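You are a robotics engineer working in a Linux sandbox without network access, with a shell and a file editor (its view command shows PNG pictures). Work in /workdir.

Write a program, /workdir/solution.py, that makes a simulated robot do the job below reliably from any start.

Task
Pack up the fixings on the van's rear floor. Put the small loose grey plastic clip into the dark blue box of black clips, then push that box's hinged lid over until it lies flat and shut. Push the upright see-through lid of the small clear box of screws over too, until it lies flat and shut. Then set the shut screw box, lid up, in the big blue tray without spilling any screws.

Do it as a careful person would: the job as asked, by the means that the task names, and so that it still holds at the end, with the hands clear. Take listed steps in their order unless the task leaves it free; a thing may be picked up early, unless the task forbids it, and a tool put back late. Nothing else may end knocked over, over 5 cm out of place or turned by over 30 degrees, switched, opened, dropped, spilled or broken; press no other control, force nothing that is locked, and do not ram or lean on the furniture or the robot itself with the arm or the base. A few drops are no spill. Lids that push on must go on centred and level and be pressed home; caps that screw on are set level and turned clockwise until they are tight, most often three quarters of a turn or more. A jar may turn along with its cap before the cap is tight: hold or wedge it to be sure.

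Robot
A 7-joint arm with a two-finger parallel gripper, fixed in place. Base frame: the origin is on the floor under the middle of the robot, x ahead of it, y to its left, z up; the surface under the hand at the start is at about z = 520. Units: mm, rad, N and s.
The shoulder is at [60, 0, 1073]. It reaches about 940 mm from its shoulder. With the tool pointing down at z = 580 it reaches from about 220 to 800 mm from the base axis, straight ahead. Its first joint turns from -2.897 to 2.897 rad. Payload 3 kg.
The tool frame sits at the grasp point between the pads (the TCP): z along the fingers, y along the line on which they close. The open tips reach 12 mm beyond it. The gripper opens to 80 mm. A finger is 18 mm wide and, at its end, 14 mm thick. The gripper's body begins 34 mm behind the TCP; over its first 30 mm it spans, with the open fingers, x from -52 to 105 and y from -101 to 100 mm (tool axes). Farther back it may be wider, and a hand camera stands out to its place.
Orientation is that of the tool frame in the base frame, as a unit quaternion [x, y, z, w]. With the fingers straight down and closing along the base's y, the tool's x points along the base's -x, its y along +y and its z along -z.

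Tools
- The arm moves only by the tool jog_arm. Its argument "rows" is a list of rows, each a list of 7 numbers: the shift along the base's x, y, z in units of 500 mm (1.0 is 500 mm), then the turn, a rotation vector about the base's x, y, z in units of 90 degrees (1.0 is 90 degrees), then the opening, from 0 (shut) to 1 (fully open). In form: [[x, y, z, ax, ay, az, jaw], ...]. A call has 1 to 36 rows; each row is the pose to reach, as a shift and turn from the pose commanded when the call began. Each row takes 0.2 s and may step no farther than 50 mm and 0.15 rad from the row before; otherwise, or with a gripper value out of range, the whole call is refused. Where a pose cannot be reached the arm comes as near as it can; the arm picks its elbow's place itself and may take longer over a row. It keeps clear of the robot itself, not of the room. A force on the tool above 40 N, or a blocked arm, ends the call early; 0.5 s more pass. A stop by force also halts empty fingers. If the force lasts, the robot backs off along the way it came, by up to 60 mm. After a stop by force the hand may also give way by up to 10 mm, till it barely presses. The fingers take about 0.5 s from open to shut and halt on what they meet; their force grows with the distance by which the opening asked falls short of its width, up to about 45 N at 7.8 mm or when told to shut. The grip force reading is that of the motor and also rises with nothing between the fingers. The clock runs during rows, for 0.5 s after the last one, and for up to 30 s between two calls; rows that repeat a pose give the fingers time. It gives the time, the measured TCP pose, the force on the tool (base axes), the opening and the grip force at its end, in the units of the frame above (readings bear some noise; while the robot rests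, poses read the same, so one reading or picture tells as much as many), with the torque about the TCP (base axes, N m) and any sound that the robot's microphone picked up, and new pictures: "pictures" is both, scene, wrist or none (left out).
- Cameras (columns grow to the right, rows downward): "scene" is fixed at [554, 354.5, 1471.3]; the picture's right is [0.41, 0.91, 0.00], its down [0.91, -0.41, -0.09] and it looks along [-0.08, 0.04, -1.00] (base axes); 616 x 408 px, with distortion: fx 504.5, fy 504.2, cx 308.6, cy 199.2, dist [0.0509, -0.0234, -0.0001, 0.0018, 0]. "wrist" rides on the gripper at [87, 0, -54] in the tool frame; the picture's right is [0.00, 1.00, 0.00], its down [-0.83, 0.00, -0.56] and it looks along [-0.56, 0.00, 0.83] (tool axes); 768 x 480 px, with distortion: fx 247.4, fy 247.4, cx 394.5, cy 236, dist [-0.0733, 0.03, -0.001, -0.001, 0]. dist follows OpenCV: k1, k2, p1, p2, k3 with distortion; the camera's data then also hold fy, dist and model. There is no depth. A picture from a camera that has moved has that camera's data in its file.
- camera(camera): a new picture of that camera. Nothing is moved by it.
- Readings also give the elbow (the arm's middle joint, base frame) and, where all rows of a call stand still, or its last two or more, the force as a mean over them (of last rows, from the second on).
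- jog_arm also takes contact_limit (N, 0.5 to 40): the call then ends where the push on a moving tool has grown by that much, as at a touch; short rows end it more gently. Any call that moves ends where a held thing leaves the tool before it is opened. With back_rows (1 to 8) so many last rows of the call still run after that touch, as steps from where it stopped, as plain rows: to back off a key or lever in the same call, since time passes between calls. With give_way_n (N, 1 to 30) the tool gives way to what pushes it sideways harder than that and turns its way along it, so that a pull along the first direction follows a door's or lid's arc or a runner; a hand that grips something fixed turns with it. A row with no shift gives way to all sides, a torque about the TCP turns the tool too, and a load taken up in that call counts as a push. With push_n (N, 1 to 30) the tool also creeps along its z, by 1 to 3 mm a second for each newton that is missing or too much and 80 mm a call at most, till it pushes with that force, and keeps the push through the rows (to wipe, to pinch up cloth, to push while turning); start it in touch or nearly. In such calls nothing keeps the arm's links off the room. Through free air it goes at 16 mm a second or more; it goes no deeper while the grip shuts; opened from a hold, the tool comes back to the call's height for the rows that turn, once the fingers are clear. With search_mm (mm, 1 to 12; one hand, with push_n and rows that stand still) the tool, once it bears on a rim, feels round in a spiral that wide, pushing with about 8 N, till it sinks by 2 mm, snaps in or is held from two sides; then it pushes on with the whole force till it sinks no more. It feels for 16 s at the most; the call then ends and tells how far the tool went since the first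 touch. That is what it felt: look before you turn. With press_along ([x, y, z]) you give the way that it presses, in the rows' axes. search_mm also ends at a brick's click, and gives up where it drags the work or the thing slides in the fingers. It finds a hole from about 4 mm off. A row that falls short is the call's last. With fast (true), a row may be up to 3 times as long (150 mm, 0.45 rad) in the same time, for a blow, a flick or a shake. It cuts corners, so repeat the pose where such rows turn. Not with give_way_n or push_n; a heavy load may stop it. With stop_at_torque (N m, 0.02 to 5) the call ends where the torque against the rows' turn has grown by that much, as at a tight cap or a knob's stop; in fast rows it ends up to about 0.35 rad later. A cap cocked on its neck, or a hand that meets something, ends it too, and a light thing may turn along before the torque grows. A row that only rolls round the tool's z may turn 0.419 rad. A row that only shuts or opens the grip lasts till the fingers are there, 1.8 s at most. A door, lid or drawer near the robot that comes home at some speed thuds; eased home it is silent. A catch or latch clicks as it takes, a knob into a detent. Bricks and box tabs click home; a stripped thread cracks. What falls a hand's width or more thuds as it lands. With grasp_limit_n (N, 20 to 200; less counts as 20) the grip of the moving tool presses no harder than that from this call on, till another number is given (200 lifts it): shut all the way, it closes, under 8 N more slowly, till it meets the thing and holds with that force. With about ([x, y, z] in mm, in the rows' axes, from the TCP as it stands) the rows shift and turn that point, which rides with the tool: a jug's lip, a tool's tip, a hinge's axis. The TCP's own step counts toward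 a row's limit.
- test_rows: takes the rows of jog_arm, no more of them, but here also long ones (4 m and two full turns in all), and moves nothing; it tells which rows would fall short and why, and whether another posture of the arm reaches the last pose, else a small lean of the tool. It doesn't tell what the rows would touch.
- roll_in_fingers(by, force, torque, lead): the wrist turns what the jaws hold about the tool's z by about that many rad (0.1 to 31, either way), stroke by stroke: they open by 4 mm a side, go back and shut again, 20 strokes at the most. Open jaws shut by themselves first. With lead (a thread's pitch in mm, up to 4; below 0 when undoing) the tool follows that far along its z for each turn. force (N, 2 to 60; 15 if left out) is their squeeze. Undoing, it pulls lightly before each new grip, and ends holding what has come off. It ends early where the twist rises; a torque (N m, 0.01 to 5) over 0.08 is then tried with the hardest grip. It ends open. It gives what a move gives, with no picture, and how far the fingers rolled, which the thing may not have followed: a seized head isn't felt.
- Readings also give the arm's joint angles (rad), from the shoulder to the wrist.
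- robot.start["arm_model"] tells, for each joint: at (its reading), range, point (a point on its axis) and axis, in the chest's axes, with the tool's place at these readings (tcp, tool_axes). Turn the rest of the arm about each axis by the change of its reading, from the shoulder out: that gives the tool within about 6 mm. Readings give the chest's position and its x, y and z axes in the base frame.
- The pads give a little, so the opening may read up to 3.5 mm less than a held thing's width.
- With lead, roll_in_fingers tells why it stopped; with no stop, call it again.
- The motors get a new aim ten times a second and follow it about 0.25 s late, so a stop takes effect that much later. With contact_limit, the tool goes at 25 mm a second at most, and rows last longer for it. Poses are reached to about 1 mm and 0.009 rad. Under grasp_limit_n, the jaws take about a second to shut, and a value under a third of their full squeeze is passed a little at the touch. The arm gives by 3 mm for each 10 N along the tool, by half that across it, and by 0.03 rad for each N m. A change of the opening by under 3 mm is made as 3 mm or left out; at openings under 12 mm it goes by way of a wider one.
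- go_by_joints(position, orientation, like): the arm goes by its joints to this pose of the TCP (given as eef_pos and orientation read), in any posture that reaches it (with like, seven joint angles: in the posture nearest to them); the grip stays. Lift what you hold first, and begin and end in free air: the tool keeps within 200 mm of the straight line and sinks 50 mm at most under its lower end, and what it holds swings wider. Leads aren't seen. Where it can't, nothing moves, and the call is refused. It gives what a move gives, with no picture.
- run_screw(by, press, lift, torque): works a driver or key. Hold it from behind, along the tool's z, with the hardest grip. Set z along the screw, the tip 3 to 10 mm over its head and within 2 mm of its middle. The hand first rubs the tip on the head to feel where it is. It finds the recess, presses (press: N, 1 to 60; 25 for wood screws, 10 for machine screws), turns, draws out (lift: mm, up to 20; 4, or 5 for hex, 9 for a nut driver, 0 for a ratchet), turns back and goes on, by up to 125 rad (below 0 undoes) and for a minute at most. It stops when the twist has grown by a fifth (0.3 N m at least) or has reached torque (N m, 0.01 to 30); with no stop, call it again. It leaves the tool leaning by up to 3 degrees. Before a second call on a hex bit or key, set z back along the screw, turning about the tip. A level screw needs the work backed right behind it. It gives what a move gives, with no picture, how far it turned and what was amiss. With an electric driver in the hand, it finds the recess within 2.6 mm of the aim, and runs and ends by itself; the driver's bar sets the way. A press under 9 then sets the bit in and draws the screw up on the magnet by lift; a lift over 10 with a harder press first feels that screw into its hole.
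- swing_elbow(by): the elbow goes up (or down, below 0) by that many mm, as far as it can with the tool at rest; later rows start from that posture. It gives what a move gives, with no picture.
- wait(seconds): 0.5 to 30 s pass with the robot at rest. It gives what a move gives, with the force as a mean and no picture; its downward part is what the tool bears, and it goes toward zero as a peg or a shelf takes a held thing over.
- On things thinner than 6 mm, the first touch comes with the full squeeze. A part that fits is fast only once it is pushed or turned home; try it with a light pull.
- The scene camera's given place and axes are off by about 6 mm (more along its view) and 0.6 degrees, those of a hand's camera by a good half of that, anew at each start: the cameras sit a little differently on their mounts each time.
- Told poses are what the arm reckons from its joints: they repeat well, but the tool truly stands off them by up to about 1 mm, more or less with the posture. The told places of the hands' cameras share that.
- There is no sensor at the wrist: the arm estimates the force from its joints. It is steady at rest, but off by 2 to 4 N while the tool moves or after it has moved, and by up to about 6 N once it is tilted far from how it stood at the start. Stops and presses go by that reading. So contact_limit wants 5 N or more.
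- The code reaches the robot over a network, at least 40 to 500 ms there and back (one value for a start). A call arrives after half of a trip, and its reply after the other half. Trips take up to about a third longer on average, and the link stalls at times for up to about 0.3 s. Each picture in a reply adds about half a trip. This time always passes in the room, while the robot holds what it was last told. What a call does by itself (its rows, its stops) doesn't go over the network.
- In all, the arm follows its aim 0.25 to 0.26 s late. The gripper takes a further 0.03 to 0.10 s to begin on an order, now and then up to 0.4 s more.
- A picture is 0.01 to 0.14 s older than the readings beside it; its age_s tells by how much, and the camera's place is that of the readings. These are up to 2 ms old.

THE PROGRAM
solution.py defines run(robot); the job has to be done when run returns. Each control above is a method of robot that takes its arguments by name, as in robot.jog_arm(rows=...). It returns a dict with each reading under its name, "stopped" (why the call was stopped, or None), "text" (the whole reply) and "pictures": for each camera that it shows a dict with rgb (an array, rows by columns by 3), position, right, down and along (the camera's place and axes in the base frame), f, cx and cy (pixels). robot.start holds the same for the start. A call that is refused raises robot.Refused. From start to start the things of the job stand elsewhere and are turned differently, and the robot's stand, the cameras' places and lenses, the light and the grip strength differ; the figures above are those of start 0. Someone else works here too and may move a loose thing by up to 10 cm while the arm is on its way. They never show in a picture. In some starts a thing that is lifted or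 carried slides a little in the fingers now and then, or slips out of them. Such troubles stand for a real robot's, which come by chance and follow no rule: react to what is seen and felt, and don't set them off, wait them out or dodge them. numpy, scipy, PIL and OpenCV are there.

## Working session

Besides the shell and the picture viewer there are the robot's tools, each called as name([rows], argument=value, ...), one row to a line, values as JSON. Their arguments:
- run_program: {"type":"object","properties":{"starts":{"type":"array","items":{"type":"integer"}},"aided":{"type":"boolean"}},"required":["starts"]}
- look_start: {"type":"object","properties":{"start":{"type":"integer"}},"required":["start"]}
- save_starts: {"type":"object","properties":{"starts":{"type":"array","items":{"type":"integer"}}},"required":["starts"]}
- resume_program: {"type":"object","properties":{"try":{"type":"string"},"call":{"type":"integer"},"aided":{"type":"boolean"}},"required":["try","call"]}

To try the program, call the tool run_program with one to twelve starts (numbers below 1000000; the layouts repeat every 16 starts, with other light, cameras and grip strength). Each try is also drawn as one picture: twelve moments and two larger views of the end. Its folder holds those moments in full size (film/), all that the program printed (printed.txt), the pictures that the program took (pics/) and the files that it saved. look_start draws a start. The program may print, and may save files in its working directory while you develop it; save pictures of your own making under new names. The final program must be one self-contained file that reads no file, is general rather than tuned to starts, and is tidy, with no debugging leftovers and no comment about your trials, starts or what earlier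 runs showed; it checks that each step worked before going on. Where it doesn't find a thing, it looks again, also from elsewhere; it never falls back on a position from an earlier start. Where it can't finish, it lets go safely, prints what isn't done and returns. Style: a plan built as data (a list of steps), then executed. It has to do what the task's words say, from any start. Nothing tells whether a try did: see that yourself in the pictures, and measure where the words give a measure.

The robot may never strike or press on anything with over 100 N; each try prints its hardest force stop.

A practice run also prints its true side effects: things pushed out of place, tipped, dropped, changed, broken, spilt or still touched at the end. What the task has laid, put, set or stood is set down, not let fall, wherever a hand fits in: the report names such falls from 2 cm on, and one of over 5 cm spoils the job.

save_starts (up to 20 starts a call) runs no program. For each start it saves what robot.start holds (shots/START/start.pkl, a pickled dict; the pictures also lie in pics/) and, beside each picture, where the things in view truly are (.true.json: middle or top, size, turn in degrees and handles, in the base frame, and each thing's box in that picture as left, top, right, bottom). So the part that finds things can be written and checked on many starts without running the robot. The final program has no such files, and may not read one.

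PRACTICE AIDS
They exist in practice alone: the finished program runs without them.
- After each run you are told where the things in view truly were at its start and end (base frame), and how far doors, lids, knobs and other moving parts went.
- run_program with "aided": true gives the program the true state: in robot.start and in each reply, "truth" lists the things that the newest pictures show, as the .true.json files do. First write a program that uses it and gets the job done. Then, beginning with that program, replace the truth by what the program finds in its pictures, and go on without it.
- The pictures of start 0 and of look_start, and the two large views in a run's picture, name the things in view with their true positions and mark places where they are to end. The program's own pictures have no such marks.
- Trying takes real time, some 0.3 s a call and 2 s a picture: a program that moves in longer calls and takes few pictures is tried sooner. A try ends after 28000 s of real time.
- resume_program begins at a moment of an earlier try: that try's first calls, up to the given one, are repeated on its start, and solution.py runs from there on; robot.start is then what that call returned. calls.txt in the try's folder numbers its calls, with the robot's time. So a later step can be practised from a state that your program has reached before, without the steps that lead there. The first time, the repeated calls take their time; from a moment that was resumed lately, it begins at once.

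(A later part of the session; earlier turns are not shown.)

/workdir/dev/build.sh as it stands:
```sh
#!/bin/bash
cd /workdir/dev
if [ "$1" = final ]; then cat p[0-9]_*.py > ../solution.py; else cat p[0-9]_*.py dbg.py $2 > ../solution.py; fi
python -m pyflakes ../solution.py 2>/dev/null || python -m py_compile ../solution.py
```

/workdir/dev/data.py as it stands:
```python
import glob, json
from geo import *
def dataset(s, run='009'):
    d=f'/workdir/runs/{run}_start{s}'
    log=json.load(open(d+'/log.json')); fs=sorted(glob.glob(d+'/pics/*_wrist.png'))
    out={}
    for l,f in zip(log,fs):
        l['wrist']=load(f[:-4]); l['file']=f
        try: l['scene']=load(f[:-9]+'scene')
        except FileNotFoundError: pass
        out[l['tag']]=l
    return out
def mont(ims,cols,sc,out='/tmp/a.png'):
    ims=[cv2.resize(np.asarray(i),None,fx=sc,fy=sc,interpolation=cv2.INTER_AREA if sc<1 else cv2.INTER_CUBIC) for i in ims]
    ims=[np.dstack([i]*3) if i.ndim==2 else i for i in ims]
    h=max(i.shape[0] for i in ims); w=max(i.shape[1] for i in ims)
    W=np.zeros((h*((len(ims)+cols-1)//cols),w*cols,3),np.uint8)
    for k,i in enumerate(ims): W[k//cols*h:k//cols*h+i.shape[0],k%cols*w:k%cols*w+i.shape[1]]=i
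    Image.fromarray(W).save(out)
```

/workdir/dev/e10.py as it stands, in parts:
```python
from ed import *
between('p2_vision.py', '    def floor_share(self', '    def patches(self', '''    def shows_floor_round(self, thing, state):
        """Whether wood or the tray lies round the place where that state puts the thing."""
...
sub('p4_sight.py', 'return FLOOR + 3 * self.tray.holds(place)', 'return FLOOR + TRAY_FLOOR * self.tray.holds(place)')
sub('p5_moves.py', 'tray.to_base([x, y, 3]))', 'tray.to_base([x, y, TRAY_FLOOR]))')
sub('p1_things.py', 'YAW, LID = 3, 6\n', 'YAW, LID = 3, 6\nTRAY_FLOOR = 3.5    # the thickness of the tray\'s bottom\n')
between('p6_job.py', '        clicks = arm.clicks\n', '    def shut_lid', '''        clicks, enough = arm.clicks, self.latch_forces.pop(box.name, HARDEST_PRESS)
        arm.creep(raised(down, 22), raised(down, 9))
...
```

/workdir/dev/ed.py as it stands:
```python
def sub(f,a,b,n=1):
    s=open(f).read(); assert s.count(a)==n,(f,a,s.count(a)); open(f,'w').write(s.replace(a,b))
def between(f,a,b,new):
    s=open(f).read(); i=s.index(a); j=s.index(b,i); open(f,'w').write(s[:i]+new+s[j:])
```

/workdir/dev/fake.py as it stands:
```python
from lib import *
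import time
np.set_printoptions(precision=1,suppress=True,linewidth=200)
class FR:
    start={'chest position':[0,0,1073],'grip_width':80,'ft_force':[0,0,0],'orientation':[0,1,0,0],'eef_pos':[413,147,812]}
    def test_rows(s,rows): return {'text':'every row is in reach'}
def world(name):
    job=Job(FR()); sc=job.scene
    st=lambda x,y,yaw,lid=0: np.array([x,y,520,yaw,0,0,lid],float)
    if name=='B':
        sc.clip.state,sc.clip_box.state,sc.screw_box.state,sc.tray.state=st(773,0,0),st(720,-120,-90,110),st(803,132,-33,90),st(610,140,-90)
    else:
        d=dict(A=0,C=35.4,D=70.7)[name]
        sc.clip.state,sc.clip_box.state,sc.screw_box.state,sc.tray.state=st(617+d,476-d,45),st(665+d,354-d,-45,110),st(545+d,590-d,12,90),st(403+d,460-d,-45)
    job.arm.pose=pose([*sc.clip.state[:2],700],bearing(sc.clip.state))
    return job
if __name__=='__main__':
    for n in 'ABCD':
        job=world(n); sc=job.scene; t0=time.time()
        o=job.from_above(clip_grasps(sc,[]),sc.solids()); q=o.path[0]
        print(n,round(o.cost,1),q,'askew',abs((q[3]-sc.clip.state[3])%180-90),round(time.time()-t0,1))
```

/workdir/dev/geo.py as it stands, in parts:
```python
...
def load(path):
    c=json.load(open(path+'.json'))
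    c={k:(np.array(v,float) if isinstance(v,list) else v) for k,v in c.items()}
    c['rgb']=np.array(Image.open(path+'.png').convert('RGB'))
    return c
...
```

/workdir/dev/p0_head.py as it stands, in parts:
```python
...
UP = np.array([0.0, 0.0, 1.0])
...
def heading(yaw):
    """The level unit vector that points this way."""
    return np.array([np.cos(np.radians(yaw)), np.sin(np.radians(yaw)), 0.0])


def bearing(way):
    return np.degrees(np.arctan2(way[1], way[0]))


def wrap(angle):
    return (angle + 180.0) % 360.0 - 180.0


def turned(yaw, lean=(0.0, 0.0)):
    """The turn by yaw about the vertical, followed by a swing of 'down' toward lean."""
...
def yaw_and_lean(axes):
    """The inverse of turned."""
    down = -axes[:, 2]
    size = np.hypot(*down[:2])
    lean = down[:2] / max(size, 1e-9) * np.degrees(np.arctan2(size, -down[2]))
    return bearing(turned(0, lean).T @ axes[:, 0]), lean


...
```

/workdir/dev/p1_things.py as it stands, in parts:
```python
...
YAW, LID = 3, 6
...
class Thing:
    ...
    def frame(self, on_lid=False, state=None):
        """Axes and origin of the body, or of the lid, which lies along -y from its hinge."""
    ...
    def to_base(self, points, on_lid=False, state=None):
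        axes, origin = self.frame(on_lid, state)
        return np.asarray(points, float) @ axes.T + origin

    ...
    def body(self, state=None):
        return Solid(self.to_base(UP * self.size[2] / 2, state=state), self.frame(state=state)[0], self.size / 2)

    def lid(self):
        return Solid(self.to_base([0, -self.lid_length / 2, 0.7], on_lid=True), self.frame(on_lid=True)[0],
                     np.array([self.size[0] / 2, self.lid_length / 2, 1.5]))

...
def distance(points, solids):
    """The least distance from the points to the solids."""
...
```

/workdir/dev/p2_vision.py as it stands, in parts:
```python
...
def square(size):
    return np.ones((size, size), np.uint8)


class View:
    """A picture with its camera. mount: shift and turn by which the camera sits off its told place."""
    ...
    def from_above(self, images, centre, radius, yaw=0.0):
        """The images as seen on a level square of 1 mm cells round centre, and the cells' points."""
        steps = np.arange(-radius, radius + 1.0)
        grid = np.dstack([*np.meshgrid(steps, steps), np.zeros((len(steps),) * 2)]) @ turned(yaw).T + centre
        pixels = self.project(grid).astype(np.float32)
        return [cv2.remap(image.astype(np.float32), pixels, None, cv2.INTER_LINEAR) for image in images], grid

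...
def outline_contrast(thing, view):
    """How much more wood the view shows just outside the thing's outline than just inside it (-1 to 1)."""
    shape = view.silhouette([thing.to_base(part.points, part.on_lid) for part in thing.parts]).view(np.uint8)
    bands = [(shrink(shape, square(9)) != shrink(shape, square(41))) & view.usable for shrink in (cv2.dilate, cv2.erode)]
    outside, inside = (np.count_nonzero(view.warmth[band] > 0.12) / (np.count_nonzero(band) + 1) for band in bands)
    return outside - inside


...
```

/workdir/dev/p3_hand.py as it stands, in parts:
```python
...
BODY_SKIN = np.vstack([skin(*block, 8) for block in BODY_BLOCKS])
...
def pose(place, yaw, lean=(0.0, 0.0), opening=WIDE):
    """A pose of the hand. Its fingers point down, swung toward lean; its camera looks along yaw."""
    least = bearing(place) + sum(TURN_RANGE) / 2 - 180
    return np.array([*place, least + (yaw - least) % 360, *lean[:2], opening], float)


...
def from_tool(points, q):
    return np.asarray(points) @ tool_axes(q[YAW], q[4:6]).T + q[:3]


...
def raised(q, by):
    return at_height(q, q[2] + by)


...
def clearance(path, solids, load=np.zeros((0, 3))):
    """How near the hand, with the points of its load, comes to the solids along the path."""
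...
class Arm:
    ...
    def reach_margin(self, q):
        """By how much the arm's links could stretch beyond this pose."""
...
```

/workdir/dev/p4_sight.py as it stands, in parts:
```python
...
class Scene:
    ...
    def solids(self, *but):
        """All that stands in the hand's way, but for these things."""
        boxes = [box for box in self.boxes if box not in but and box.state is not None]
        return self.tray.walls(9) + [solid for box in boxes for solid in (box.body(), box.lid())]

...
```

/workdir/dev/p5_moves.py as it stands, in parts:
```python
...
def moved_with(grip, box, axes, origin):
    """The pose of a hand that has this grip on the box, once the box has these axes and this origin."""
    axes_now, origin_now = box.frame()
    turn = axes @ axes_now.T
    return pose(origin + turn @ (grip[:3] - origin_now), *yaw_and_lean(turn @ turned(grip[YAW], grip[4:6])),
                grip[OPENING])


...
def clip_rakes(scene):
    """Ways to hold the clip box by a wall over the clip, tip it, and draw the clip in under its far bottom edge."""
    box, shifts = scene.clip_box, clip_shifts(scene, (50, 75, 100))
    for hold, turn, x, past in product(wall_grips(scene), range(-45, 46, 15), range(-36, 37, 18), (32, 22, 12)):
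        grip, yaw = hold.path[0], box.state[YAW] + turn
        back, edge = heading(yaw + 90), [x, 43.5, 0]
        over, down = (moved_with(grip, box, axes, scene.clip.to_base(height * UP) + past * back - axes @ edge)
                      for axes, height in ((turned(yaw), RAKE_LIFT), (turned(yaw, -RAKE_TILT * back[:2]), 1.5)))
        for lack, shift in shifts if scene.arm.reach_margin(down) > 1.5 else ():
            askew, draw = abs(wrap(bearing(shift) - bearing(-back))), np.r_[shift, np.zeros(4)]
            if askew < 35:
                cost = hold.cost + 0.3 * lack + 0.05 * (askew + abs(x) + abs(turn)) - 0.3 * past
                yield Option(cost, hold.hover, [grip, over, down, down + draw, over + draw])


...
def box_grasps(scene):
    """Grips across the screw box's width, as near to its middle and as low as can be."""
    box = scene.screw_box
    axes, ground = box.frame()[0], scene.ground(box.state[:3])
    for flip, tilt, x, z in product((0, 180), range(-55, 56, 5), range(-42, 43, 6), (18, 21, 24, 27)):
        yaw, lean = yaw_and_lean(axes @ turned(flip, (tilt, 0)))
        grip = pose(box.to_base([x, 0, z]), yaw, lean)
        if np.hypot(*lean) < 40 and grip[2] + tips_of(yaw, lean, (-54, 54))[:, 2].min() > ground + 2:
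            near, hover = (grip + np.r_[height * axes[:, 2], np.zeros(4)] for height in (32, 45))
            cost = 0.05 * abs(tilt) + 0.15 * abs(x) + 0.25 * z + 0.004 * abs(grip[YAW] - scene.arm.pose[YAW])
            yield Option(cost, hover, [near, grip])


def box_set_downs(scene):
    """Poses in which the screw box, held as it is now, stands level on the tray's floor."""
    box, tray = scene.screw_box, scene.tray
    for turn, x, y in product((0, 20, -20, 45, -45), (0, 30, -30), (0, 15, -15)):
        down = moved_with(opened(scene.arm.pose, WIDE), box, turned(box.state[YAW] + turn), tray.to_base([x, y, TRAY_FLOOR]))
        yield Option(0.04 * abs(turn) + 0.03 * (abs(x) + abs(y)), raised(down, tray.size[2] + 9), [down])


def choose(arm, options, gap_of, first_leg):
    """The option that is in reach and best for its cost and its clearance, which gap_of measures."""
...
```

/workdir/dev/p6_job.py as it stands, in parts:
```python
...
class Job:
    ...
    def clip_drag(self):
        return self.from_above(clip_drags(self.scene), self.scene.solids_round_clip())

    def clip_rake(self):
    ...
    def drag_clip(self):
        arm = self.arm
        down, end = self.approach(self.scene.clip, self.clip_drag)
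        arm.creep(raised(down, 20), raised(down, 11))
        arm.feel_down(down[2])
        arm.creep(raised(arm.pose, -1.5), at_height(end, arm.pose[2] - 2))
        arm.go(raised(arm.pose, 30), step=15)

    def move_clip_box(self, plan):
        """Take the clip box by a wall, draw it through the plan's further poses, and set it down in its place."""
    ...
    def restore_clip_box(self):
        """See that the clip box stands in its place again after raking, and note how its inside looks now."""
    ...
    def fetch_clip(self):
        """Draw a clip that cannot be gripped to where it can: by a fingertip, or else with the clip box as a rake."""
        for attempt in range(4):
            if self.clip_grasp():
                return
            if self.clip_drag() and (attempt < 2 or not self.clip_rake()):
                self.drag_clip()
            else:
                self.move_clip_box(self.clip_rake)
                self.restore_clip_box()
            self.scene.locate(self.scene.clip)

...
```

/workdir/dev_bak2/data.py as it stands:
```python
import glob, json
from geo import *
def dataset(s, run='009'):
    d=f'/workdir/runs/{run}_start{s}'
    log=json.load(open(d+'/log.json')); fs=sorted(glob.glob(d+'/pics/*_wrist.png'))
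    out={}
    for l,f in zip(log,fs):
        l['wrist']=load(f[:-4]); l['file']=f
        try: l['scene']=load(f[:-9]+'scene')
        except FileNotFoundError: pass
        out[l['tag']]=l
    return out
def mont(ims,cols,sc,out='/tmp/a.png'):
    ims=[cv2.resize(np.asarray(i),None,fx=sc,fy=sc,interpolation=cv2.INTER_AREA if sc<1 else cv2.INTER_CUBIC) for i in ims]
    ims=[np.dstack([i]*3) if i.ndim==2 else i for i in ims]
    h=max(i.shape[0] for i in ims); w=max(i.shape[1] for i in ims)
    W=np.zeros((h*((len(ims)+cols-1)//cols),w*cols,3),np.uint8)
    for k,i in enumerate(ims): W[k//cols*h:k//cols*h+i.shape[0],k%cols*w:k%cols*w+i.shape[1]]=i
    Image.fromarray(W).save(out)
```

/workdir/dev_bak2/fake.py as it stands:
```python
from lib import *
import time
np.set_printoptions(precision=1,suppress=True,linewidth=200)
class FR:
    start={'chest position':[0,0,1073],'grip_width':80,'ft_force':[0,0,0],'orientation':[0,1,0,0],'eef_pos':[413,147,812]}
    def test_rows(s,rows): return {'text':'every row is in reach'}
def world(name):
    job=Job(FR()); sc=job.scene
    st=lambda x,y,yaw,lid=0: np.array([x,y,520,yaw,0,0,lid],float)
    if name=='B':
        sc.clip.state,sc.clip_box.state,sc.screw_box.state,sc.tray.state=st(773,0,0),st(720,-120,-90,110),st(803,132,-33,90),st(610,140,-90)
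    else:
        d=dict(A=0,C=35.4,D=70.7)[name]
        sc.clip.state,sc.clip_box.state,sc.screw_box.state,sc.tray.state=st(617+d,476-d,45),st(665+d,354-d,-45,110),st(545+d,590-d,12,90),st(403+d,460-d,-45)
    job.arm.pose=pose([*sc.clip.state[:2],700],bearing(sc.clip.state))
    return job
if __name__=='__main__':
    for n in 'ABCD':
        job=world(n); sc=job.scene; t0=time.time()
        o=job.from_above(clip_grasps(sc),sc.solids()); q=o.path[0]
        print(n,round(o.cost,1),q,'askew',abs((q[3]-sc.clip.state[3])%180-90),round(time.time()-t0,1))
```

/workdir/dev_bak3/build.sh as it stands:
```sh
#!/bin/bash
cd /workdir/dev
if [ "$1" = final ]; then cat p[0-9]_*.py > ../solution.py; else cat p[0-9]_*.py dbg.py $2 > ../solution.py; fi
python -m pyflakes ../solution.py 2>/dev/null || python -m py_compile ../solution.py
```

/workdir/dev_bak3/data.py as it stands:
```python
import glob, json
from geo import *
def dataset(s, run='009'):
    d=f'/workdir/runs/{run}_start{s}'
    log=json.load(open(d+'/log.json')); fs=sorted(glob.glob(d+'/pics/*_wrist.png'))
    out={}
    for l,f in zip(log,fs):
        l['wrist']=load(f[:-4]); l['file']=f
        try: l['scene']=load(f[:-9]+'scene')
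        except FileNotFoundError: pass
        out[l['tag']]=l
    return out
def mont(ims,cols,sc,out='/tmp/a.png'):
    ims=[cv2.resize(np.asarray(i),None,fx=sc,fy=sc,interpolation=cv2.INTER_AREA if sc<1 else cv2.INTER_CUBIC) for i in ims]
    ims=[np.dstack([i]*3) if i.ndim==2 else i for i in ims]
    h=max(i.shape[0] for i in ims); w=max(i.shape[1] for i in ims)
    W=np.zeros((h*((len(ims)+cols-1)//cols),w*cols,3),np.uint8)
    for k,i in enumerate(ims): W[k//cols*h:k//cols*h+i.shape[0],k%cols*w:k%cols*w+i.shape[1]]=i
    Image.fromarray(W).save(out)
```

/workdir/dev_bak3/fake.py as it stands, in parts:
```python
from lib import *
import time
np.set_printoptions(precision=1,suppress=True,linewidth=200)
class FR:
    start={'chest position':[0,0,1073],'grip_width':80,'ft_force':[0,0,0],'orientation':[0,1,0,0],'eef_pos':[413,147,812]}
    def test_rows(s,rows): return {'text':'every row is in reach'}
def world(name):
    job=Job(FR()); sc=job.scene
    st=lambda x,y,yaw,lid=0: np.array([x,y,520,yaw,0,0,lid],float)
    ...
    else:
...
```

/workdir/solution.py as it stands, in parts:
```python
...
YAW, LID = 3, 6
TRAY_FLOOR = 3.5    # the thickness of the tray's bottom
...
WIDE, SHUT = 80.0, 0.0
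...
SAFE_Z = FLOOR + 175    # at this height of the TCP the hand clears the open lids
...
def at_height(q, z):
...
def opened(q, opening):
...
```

```bash
cd /workdir/dev; (echo "FORCE=40; TRIALS=[(21,20,-6),(21,20,-6),(22,20,-6),(20,20,-6),(21,20,-12),(22,20,-12),(18,20,-12),(18,20,-18),(18,25,-6),(18,25,-12),(21,25,-6),(24,25,0),(24,25,-6),(18,20,-24)]"; cat x_grip.py) > x_tmp.py; ./build.sh dbg x_tmp.py; sed -n 76,84p ../runs/029_start36/calls.txt
cat > t_tmp.py <<'EOF'
from fake import *
for n in 'ABCD':
    job=world(n); sc=job.scene; box=sc.screw_box; box.state[LID]=0; sc.clip_box.state[LID]=0
    print(n)
    for tilt in (15,20,25,30):
        row=[]
        for x in range(0,-37,-6):
            yaw, lean = yaw_and_lean(box.frame()[0] @ turned(180, (tilt, 0)))
            grip = pose(box.to_base([x, 0, 18]), yaw, lean)
            g=min(clearance([raised(grip,100),grip],sc.solids(box)),distance(from_tool(BODY_SKIN, grip), [box.body(), box.lid()]))
            row.append(f'{job.arm.reach_margin(grip):5.1f}/{g:4.1f}')
        print('  ',tilt,*row)
EOF
python t_tmp.py
```

```text
76 137.8 s camera
77 138.6 s test_rows
78 140.7 s jog_arm
79 141.0 s camera
80 141.6 s test_rows
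81 143.7 s jog_arm
82 144.0 s camera
83 145.1 s test_rows
84 149.4 s jog_arm
A
   15  -9.9/12.2  -6.0/12.2  -2.2/12.2   1.5/12.2   5.3/12.3   9.0/14.0  12.6/11.2
   20  -5.5/ 9.6  -1.8/ 9.6   1.9/ 9.6   5.6/ 9.6   9.2/10.1  12.8/12.2  16.4/ 9.8
   25  -2.6/ 6.7   1.1/ 6.7   4.7/ 6.7   8.3/ 6.7  11.8/ 7.1  15.3/ 6.4  18.8/ 6.4
   30  -0.8/ 3.7   2.7/ 3.7   6.3/ 3.7   9.8/ 3.9  13.3/ 2.1  16.7/ 0.5  20.1/ 0.5
B
   15  -3.7/12.2  -0.1/12.2   3.4/12.2   6.9/12.2  10.3/12.3  13.7/14.0  17.1/11.8
   20   0.3/ 9.6   3.8/ 9.6   7.2/ 9.6  10.6/ 9.6  13.9/10.1  17.2/12.2  20.5/10.4
   25   3.0/ 6.7   6.4/ 6.7   9.7/ 6.7  13.0/ 6.7  16.3/ 7.4  19.5/ 6.4  22.7/ 6.4
   30   4.7/ 3.7   7.9/ 3.7  11.2/ 3.7  14.4/ 3.9  17.6/ 2.7  20.8/ 0.5  23.9/ 0.5
C
   15  -6.1/12.2  -2.1/12.2   1.9/12.2   5.8/12.2   9.8/12.3  13.7/14.0  17.5/11.2
   20  -1.7/ 9.6   2.2/ 9.6   6.1/ 9.6   9.9/ 9.6  13.8/10.1  17.5/12.2  21.3/ 9.8
   25   1.2/ 6.7   5.0/ 6.7   8.8/ 6.7  12.5/ 6.7  16.2/ 7.1  19.9/ 6.4  23.6/ 6.4
   30   2.7/ 3.7   6.5/ 3.7  10.2/ 3.7  13.9/ 3.9  17.5/ 2.1  21.1/ 0.5  24.7/ 0.5
D
   15  -5.2/12.2  -1.0/12.2   3.1/12.2   7.3/12.2  11.4/12.3  15.4/14.0  19.5/11.2
   20  -0.7/ 9.6   3.4/ 9.6   7.4/ 9.6  11.4/ 9.6  15.4/10.1  19.3/12.2  23.3/ 9.8
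   25   2.1/ 6.7   6.1/ 6.7  10.0/ 6.7  13.9/ 6.7  17.8/ 7.1  21.6/ 6.4  25.4/ 6.4
   30   3.4/ 3.7   7.3/ 3.7  11.2/ 3.7  15.0/ 3.9  18.8/ 2.1  22.5/ 0.5  26.3/ 0.5
```

resume_program(try="029_start36", call=82, aided=true)

```text
start 36: the program ran to its end; ended at 476 s after 176 calls; force stops 0; side effects: none; picture: runs/031_start36/film.png
truly, at the start (base frame, mm): curtain clip middle [688.0, 405.0, 523.0], turned -45.0 degrees; clip box middle [735.0, 283.0, 543.0], turned -45.0 degrees; clip box lid middle [780.0, 328.0, 612.0], turned to 110.0 degrees (shut 0.0, open 110.0); screw box lid middle [609.0, 554.0, 585.0], turned to 90.0 degrees (shut 0.0, open 150.0); screw box middle [616.0, 520.0, 535.0], turned 12.0 degrees; bonded parts tray top [474.0, 389.0, 523.0], turned -45.0 degrees; bonded parts tray middle [474.0, 389.0, 535.0], turned -45.0 degrees; screw middle [584.0, 493.0, 545.0], turned -164.0 degrees; screw middle [581.0, 506.0, 545.0], turned -174.0 degrees; screw middle [579.0, 519.0, 545.0], turned -174.0 degrees; screw middle [608.0, 498.0, 545.0], turned -163.0 degrees; trim clip middle [697.0, 284.0, 534.0], turned -45.0 degrees; screw middle [576.0, 531.0, 545.0], turned 8.0 degrees; screw middle [605.0, 511.0, 545.0], turned 7.0 degrees; screw middle [613.0, 505.0, 539.0], turned 104.0 degrees; screw middle [603.0, 524.0, 545.0], turned 12.0 degrees
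truly, at the end (base frame, mm): clip box middle [736.0, 283.0, 543.0], turned -45.0 degrees; clip box lid middle [735.0, 282.0, 568.0], turned to -0.0 degrees (shut 0.0, open 110.0); screw box lid middle [628.0, 513.0, 552.0], turned to -0.0 degrees (shut 0.0, open 150.0); screw box middle [628.0, 513.0, 535.0], turned 12.0 degrees; screw middle [591.0, 509.0, 545.0], turned -166.0 degrees; screw middle [593.0, 496.0, 545.0], turned -167.0 degrees; screw middle [611.0, 526.0, 545.0], turned 10.0 degrees; screw middle [589.0, 520.0, 545.0], turned -179.0 degrees; screw middle [587.0, 528.0, 545.0], turned 4.0 degrees; screw middle [617.0, 506.0, 538.0], turned 101.0 degrees; screw middle [608.0, 535.0, 545.0], turned 14.0 degrees; screw middle [607.0, 527.0, 539.0], turned -79.0 degrees; screw middle [586.0, 523.0, 539.0], turned -78.0 degrees; screw middle [618.0, 529.0, 539.0], turned 98.0 degrees; screw middle [612.0, 523.0, 533.0], turned -176.0 degrees; screw middle [635.0, 531.0, 545.0], turned -162.0 degrees
truly, parts that move: clip box lid turns from 0 (shut) to 110 (open) degrees: 110 at the start, -0 to 110 on the way, -0 at the end; screw box lid turns from 0 (shut) to 150 (open) degrees: 90 at the start, -0 to 90 on the way, -0 at the end
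z 21 tilt 20 x -6 w 66.0 (-0.0, 0, 535.0) (-0.0, 0, 565.0) (-0.0, 0, 535.0)
z 21 tilt 20 x -6 w 66.0 (-0.0, 0, 535.0) (-0.0, 0, 565.0) (-0.0, 0, 535.0)
z 22 tilt 20 x -6 w 66.0 (0.0, 0, 535.0) (0.0, 0, 564.0) (0.0, 0, 535.0)
z 20 tilt 20 x -6 w 66.0 (-0.0, 0, 535.0) (-0.0, 0, 565.0) (-0.0, 0, 535.0)
z 21 tilt 20 x -12 w 66.0 (-0.0, 0, 535.0) (-0.0, 0, 565.0) (-0.0, 0, 535.0)
z 22 tilt 20 x -12 w 66.0 (0.0, 0, 535.0) (0.0, 0, 565.0) (-0.0, 0, 535.0)
z 18 tilt 20 x -12 w 66.0 (-0.0, 0, 535.0) (-0.0, 0, 564.0) (-0.0, 0, 535.0)
z 18 tilt 20 x -18 w 66.0 (-0.0, 0, 535.0) (-0.0, 0, 565.0) (-0.0, 0, 535.0)
z 18 tilt 25 x -6 w 66.0 (-0.0, 0, 535.0) (-0.0, 0, 565.0) (-0.0, 0, 535.0)
z 18 tilt 25 x -12 w 66.0 (0.0, 0, 535.0) (-0.0, 0, 565.0) (-0.0, 0, 535.0)
z 21 tilt 25 x -6 w 66.0 (-0.0, 0, 535.0) (-0.0, 0, 565.0) (0.0, 0, 535.0)
z 24 tilt 25 x 0 w 66.3 (-0.0, 0, 535.0) (0.0, 0, 564.0) (-0.0, 0, 535.0)
z 24 tilt 25 x -6 w 66.3 (0.1, 0, 535.0) (0.1, 0, 565.0) (0.3, 0, 535.0)
z 18 tilt 20 x -24 w 66.0 (0.2, 0, 535.0) (0.2, 0, 564.0) (-0.0, 0, 535.0)
```

```bash
cd /workdir/dev; cat > e11.py <<'EOF'
from ed import *
sub('p5_moves.py', '0.25 * z + 0.004', '0.9 * z + 0.004')
sub('p5_moves.py', '''"""Grips across the screw box's width, as near to its middle and as low as can be."""''', '''"""Grips across the screw box's width, near its middle and low enough for the pads to miss the lid."""''')
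sub('p6_job.py', '''            if self.clip_drag() and (attempt < 2 or not self.clip_rake()):
                self.drag_clip()
            else:
                self.move_clip_box(self.clip_rake)
                self.restore_clip_box()
''', '''            if (attempt > 1 or not self.clip_drag()) and self.clip_rake():
                self.move_clip_box(self.clip_rake)
                self.restore_clip_box()
            else:
                self.drag_clip()
''')
EOF
python e11.py; cat > t_tmp.py <<'EOF'
from fake import *
for n in 'ABCD':
    job=world(n); sc=job.scene; box=sc.screw_box; box.state[LID]=0; sc.clip_box.state[LID]=0
    def gap_of(option):
        grip = option.path[-1]
        gap = clearance([at_height(option.hover, SAFE_Z), option.hover, grip], sc.solids(box))
        return min(gap, distance(from_tool(BODY_SKIN, grip), [box.body(), box.lid()]))
    o=choose(job.arm, box_grasps(sc), gap_of, job.arm.route); q=o.path[-1]
    print(n,(q[:3]-box.state[:3])@box.frame()[0],np.hypot(*q[4:6]),gap_of(o),job.arm.reach_margin(q))
EOF
python t_tmp.py; ./build.sh final; awk 'length>120{print FILENAME": "FNR": "length}' ../solution.py; wc -l ../solution.py; python -m pyflakes ../solution.py; grep -n "open(\|import \|print(" ../solution.py
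```

```text
A [-18.   0.  18.] 20.0 9.567126096881793 5.581227290667073
B [-6. -0. 18.] 20.0 9.567126096881793 3.765993646413449
C [-12.  -0.  18.] 20.0 9.567126096881793 6.090930700469926
D [-6.  0. 18.] 20.0 9.567126096881793 3.350875127819279
../solution.py: 446: 121
../solution.py: 1047: 125
1409 ../solution.py
7:import copy
8:import heapq
9:from collections import namedtuple
10:from contextlib import suppress
11:from itertools import product
13:import cv2
14:import numpy as np
15:from scipy.ndimage import gaussian_filter, map_coordinates, maximum_filter, median_filter
16:from scipy.optimize import least_squares
17:from scipy.spatial.transform import Rotation
1398:            print(f'Setback at "{step.text}": {why}')
1407:            print('Not done: ' + '; '.join(left.text for left in PLAN[number:]))
1409:        print(f'Done: {step.text}')
python3.13: No module named pyflakes
```

```bash
cd /workdir/dev; python - <<'EOF'
from ed import *
sub('p2_vision.py', '''    bands = [(shrink(shape, square(9)) != shrink(shape, square(41))) & view.usable for shrink in (cv2.dilate, cv2.erode)]''', '''    bands = [(morph(shape, square(9)) != morph(shape, square(41))) & view.usable for morph in (cv2.dilate, cv2.erode)]''')
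sub('p5_moves.py', '''            if askew < 35:
                cost = hold.cost + 0.3 * lack + 0.05 * (askew + abs(x) + abs(turn)) - 0.3 * past
''', '''            if askew < 35:
                cost = hold.cost + 0.3 * lack + 0.05 * (askew + abs(x) + abs(turn)) - 0.3 * past
''')
EOF
./build.sh final; awk 'length>120{print FILENAME": "FNR": "$0}' ../solution.py
cat > lint.py <<'EOF'
import ast,re,builtins
src=open('/workdir/solution.py').read(); t=ast.parse(src)
loads=[n.id for n in ast.walk(t) if isinstance(n,ast.Name) and isinstance(n.ctx,ast.Load)]+[n.attr for n in ast.walk(t) if isinstance(n,ast.Attribute) and isinstance(n.ctx,ast.Load)]
for n in ast.walk(t):
    if isinstance(n,(ast.FunctionDef,ast.ClassDef)) and n.name not in loads and not n.name.startswith('__'): print('unused def',n.name)
    if isinstance(n,ast.alias) and (n.asname or n.name) not in loads: print('unused import',n.name)
    if isinstance(n,ast.Attribute) and isinstance(n.ctx,ast.Store) and n.attr not in loads: print('unused attr',n.attr)
    if isinstance(n,ast.FunctionDef):
        L={m.id for m in ast.walk(n) if isinstance(m,ast.Name) and isinstance(m.ctx,ast.Load)}
        for m in ast.walk(n):
            if isinstance(m,ast.Name) and isinstance(m.ctx,ast.Store) and m.id not in L and m.id!='_': print('unused local',n.name,m.id)
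            if isinstance(m,ast.arg) and m.arg not in L and m.arg!='self': print('unused arg',n.name,m.arg)
for n in t.body:
    if isinstance(n,ast.Assign):
        for m in ast.walk(n):
            if isinstance(m,ast.Name) and isinstance(m.ctx,ast.Store) and m.id not in loads: print('unused const',m.id)
defined={n.id for n in ast.walk(t) if isinstance(n,ast.Name) and isinstance(n.ctx,ast.Store)}|{n.name for n in ast.walk(t) if isinstance(n,(ast.FunctionDef,ast.ClassDef,ast.ExceptHandler))}|{n.arg for n in ast.walk(t) if isinstance(n,ast.arg)}|{(n.asname or n.name) for n in ast.walk(t) if isinstance(n,ast.alias)}|set(dir(builtins))
print('undefined',{n.id for n in ast.walk(t) if isinstance(n,ast.Name)}-defined)
EOF
python lint.py
```

```text
../solution.py: 1047:         down = moved_with(opened(scene.arm.pose, WIDE), box, turned(box.state[YAW] + turn), tray.to_base([x, y, TRAY_FLOOR]))
unused def run
undefined set()
```

```bash
cd /workdir/dev; python - <<'EOF'
from ed import *
sub('p5_moves.py', '''        down = moved_with(opened(scene.arm.pose, WIDE), box, turned(box.state[YAW] + turn), tray.to_base([x, y, TRAY_FLOOR]))
''', '''        down = moved_with(grip, box, turned(box.state[YAW] + turn), tray.to_base([x, y, TRAY_FLOOR]))
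''')
sub('p5_moves.py', "    box, tray = scene.screw_box, scene.tray\n", "    box, tray, grip = scene.screw_box, scene.tray, opened(scene.arm.pose, WIDE)\n")
EOF
./build.sh final; python lint.py; rm -rf ../dev_bak4; cp -r . ../dev_bak4; md5sum ../solution.py
```

```text
unused def run
undefined set()
e3d0bfd37ee7f967977d601e2355742e  ../solution.py
```

run_program(starts=[101])

```text
start 101: the program ran to its end; ended at 223 s after 140 calls; force stops 0; side effects: none; picture: runs/032_start101/film.png
truly, at the start (base frame, mm): curtain clip middle [617.0, 476.0, 523.0], turned -45.0 degrees; clip box middle [665.0, 354.0, 543.0], turned -45.0 degrees; clip box lid middle [710.0, 399.0, 612.0], turned to 110.0 degrees (shut 0.0, open 110.0); screw box lid middle [538.0, 624.0, 585.0], turned to 90.0 degrees (shut 0.0, open 150.0); screw box middle [545.0, 590.0, 535.0], turned 12.0 degrees; bonded parts tray top [403.0, 460.0, 523.0], turned -45.0 degrees; insulating tape middle [679.0, 170.0, 529.0], turned -45.0 degrees; trim clip middle [627.0, 355.0, 534.0], turned -45.0 degrees; trim clip middle [646.0, 335.0, 534.0], turned -45.0 degrees; bonded parts tray middle [403.0, 460.0, 535.0], turned -45.0 degrees; trim clip middle [667.0, 316.0, 534.0], turned -45.0 degrees; trim clip middle [646.0, 372.0, 534.0], turned -45.0 degrees; trim clip middle [663.0, 356.0, 534.0], turned -45.0 degrees; trim clip middle [684.0, 336.0, 534.0], turned -45.0 degrees; trim clip middle [662.0, 391.0, 534.0], turned -45.0 degrees; trim clip middle [684.0, 369.0, 534.0], turned -45.0 degrees
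truly, at the end (base frame, mm): clip box middle [665.0, 354.0, 543.0], turned -45.0 degrees; clip box lid middle [664.0, 352.0, 568.0], turned to -0.0 degrees (shut 0.0, open 110.0); screw box lid middle [403.0, 459.0, 556.0], turned to -0.0 degrees (shut 0.0, open 150.0); screw box middle [403.0, 459.0, 539.0], turned 12.0 degrees; bonded parts tray top [403.0, 460.0, 523.0], turned -45.0 degrees; screw middle [418.0, 443.0, 549.0], turned -165.0 degrees; screw middle [394.0, 438.0, 549.0], turned -163.0 degrees; screw middle [410.0, 481.0, 549.0], turned -175.0 degrees; screw middle [386.0, 476.0, 549.0], turned 17.0 degrees; screw middle [368.0, 445.0, 549.0], turned -175.0 degrees; screw middle [442.0, 448.0, 549.0], turned 10.0 degrees; screw middle [370.0, 433.0, 549.0], turned -164.0 degrees; screw middle [434.0, 486.0, 549.0], turned -168.0 degrees; screw middle [363.0, 471.0, 549.0], turned 7.0 degrees; screw middle [411.0, 447.0, 543.0], turned -75.0 degrees; screw middle [400.0, 444.0, 543.0], turned 103.0 degrees
truly, parts that move: clip box lid turns from 0 (shut) to 110 (open) degrees: 110 at the start, -0 to 110 on the way, -0 at the end; screw box lid turns from 0 (shut) to 150 (open) degrees: 90 at the start, -0 to 90 on the way, -0 at the end
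Done: find the tray and the boxes
Setback at "put the clip into the clip box": the clip is not between the fingers
Done: put the clip into the clip box
Done: shut the clip box's lid
Done: shut the screw box's lid
Done: set the screw box in the tray
Done: take the hand away
```

```bash
cd /workdir/dev; cat > inbox.py <<'EOF'
# montage: the last view into the clip box, and the last film frame, for each try of the given runs
from data import *
from fake import *
import sys
ims=[]
for d in sorted(sum((glob.glob(f'/workdir/runs/{r}_start*') for r in sys.argv[1:]),[]),key=lambda d:int(d.split('start')[1])):
    s=int(d.split('start')[1]); k=s%16; n='B' if k==1 else 'C' if k in (2,6,10,14) else 'D' if k==4 else 'A'
    box=world(n).scene.clip_box; best=None
    want=box.state[:3]-20*heading(box.state[3]+90)
    for f in sorted(glob.glob(d+'/pics/*_wrist.png')):
        c=json.load(open(f[:-4]+'.json'))
        if np.linalg.norm((np.array(c['position'])-want)[:2])<14 and abs(wrap(bearing(c['along'])-box.state[3]-90))<8: best=f
    v=View(load(best[:-4])); (im,),g=v.from_above([v.camera['rgb']],box.to_base(12*UP),62,box.state[3])
    im=cv2.resize((255*(np.clip(im,0,255)/255)**.5).astype(np.uint8)[::-1],None,fx=2,fy=2,interpolation=cv2.INTER_CUBIC)
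    cv2.putText(im,f'{s} {best[-13:-10]}',(4,16),0,.55,(255,255,0),2); ims.append(im)
mont(ims,min(6,len(ims)),1.0)
EOF
rm -f /tmp/a.png; python inbox.py 032
```

```text
(no output)
```

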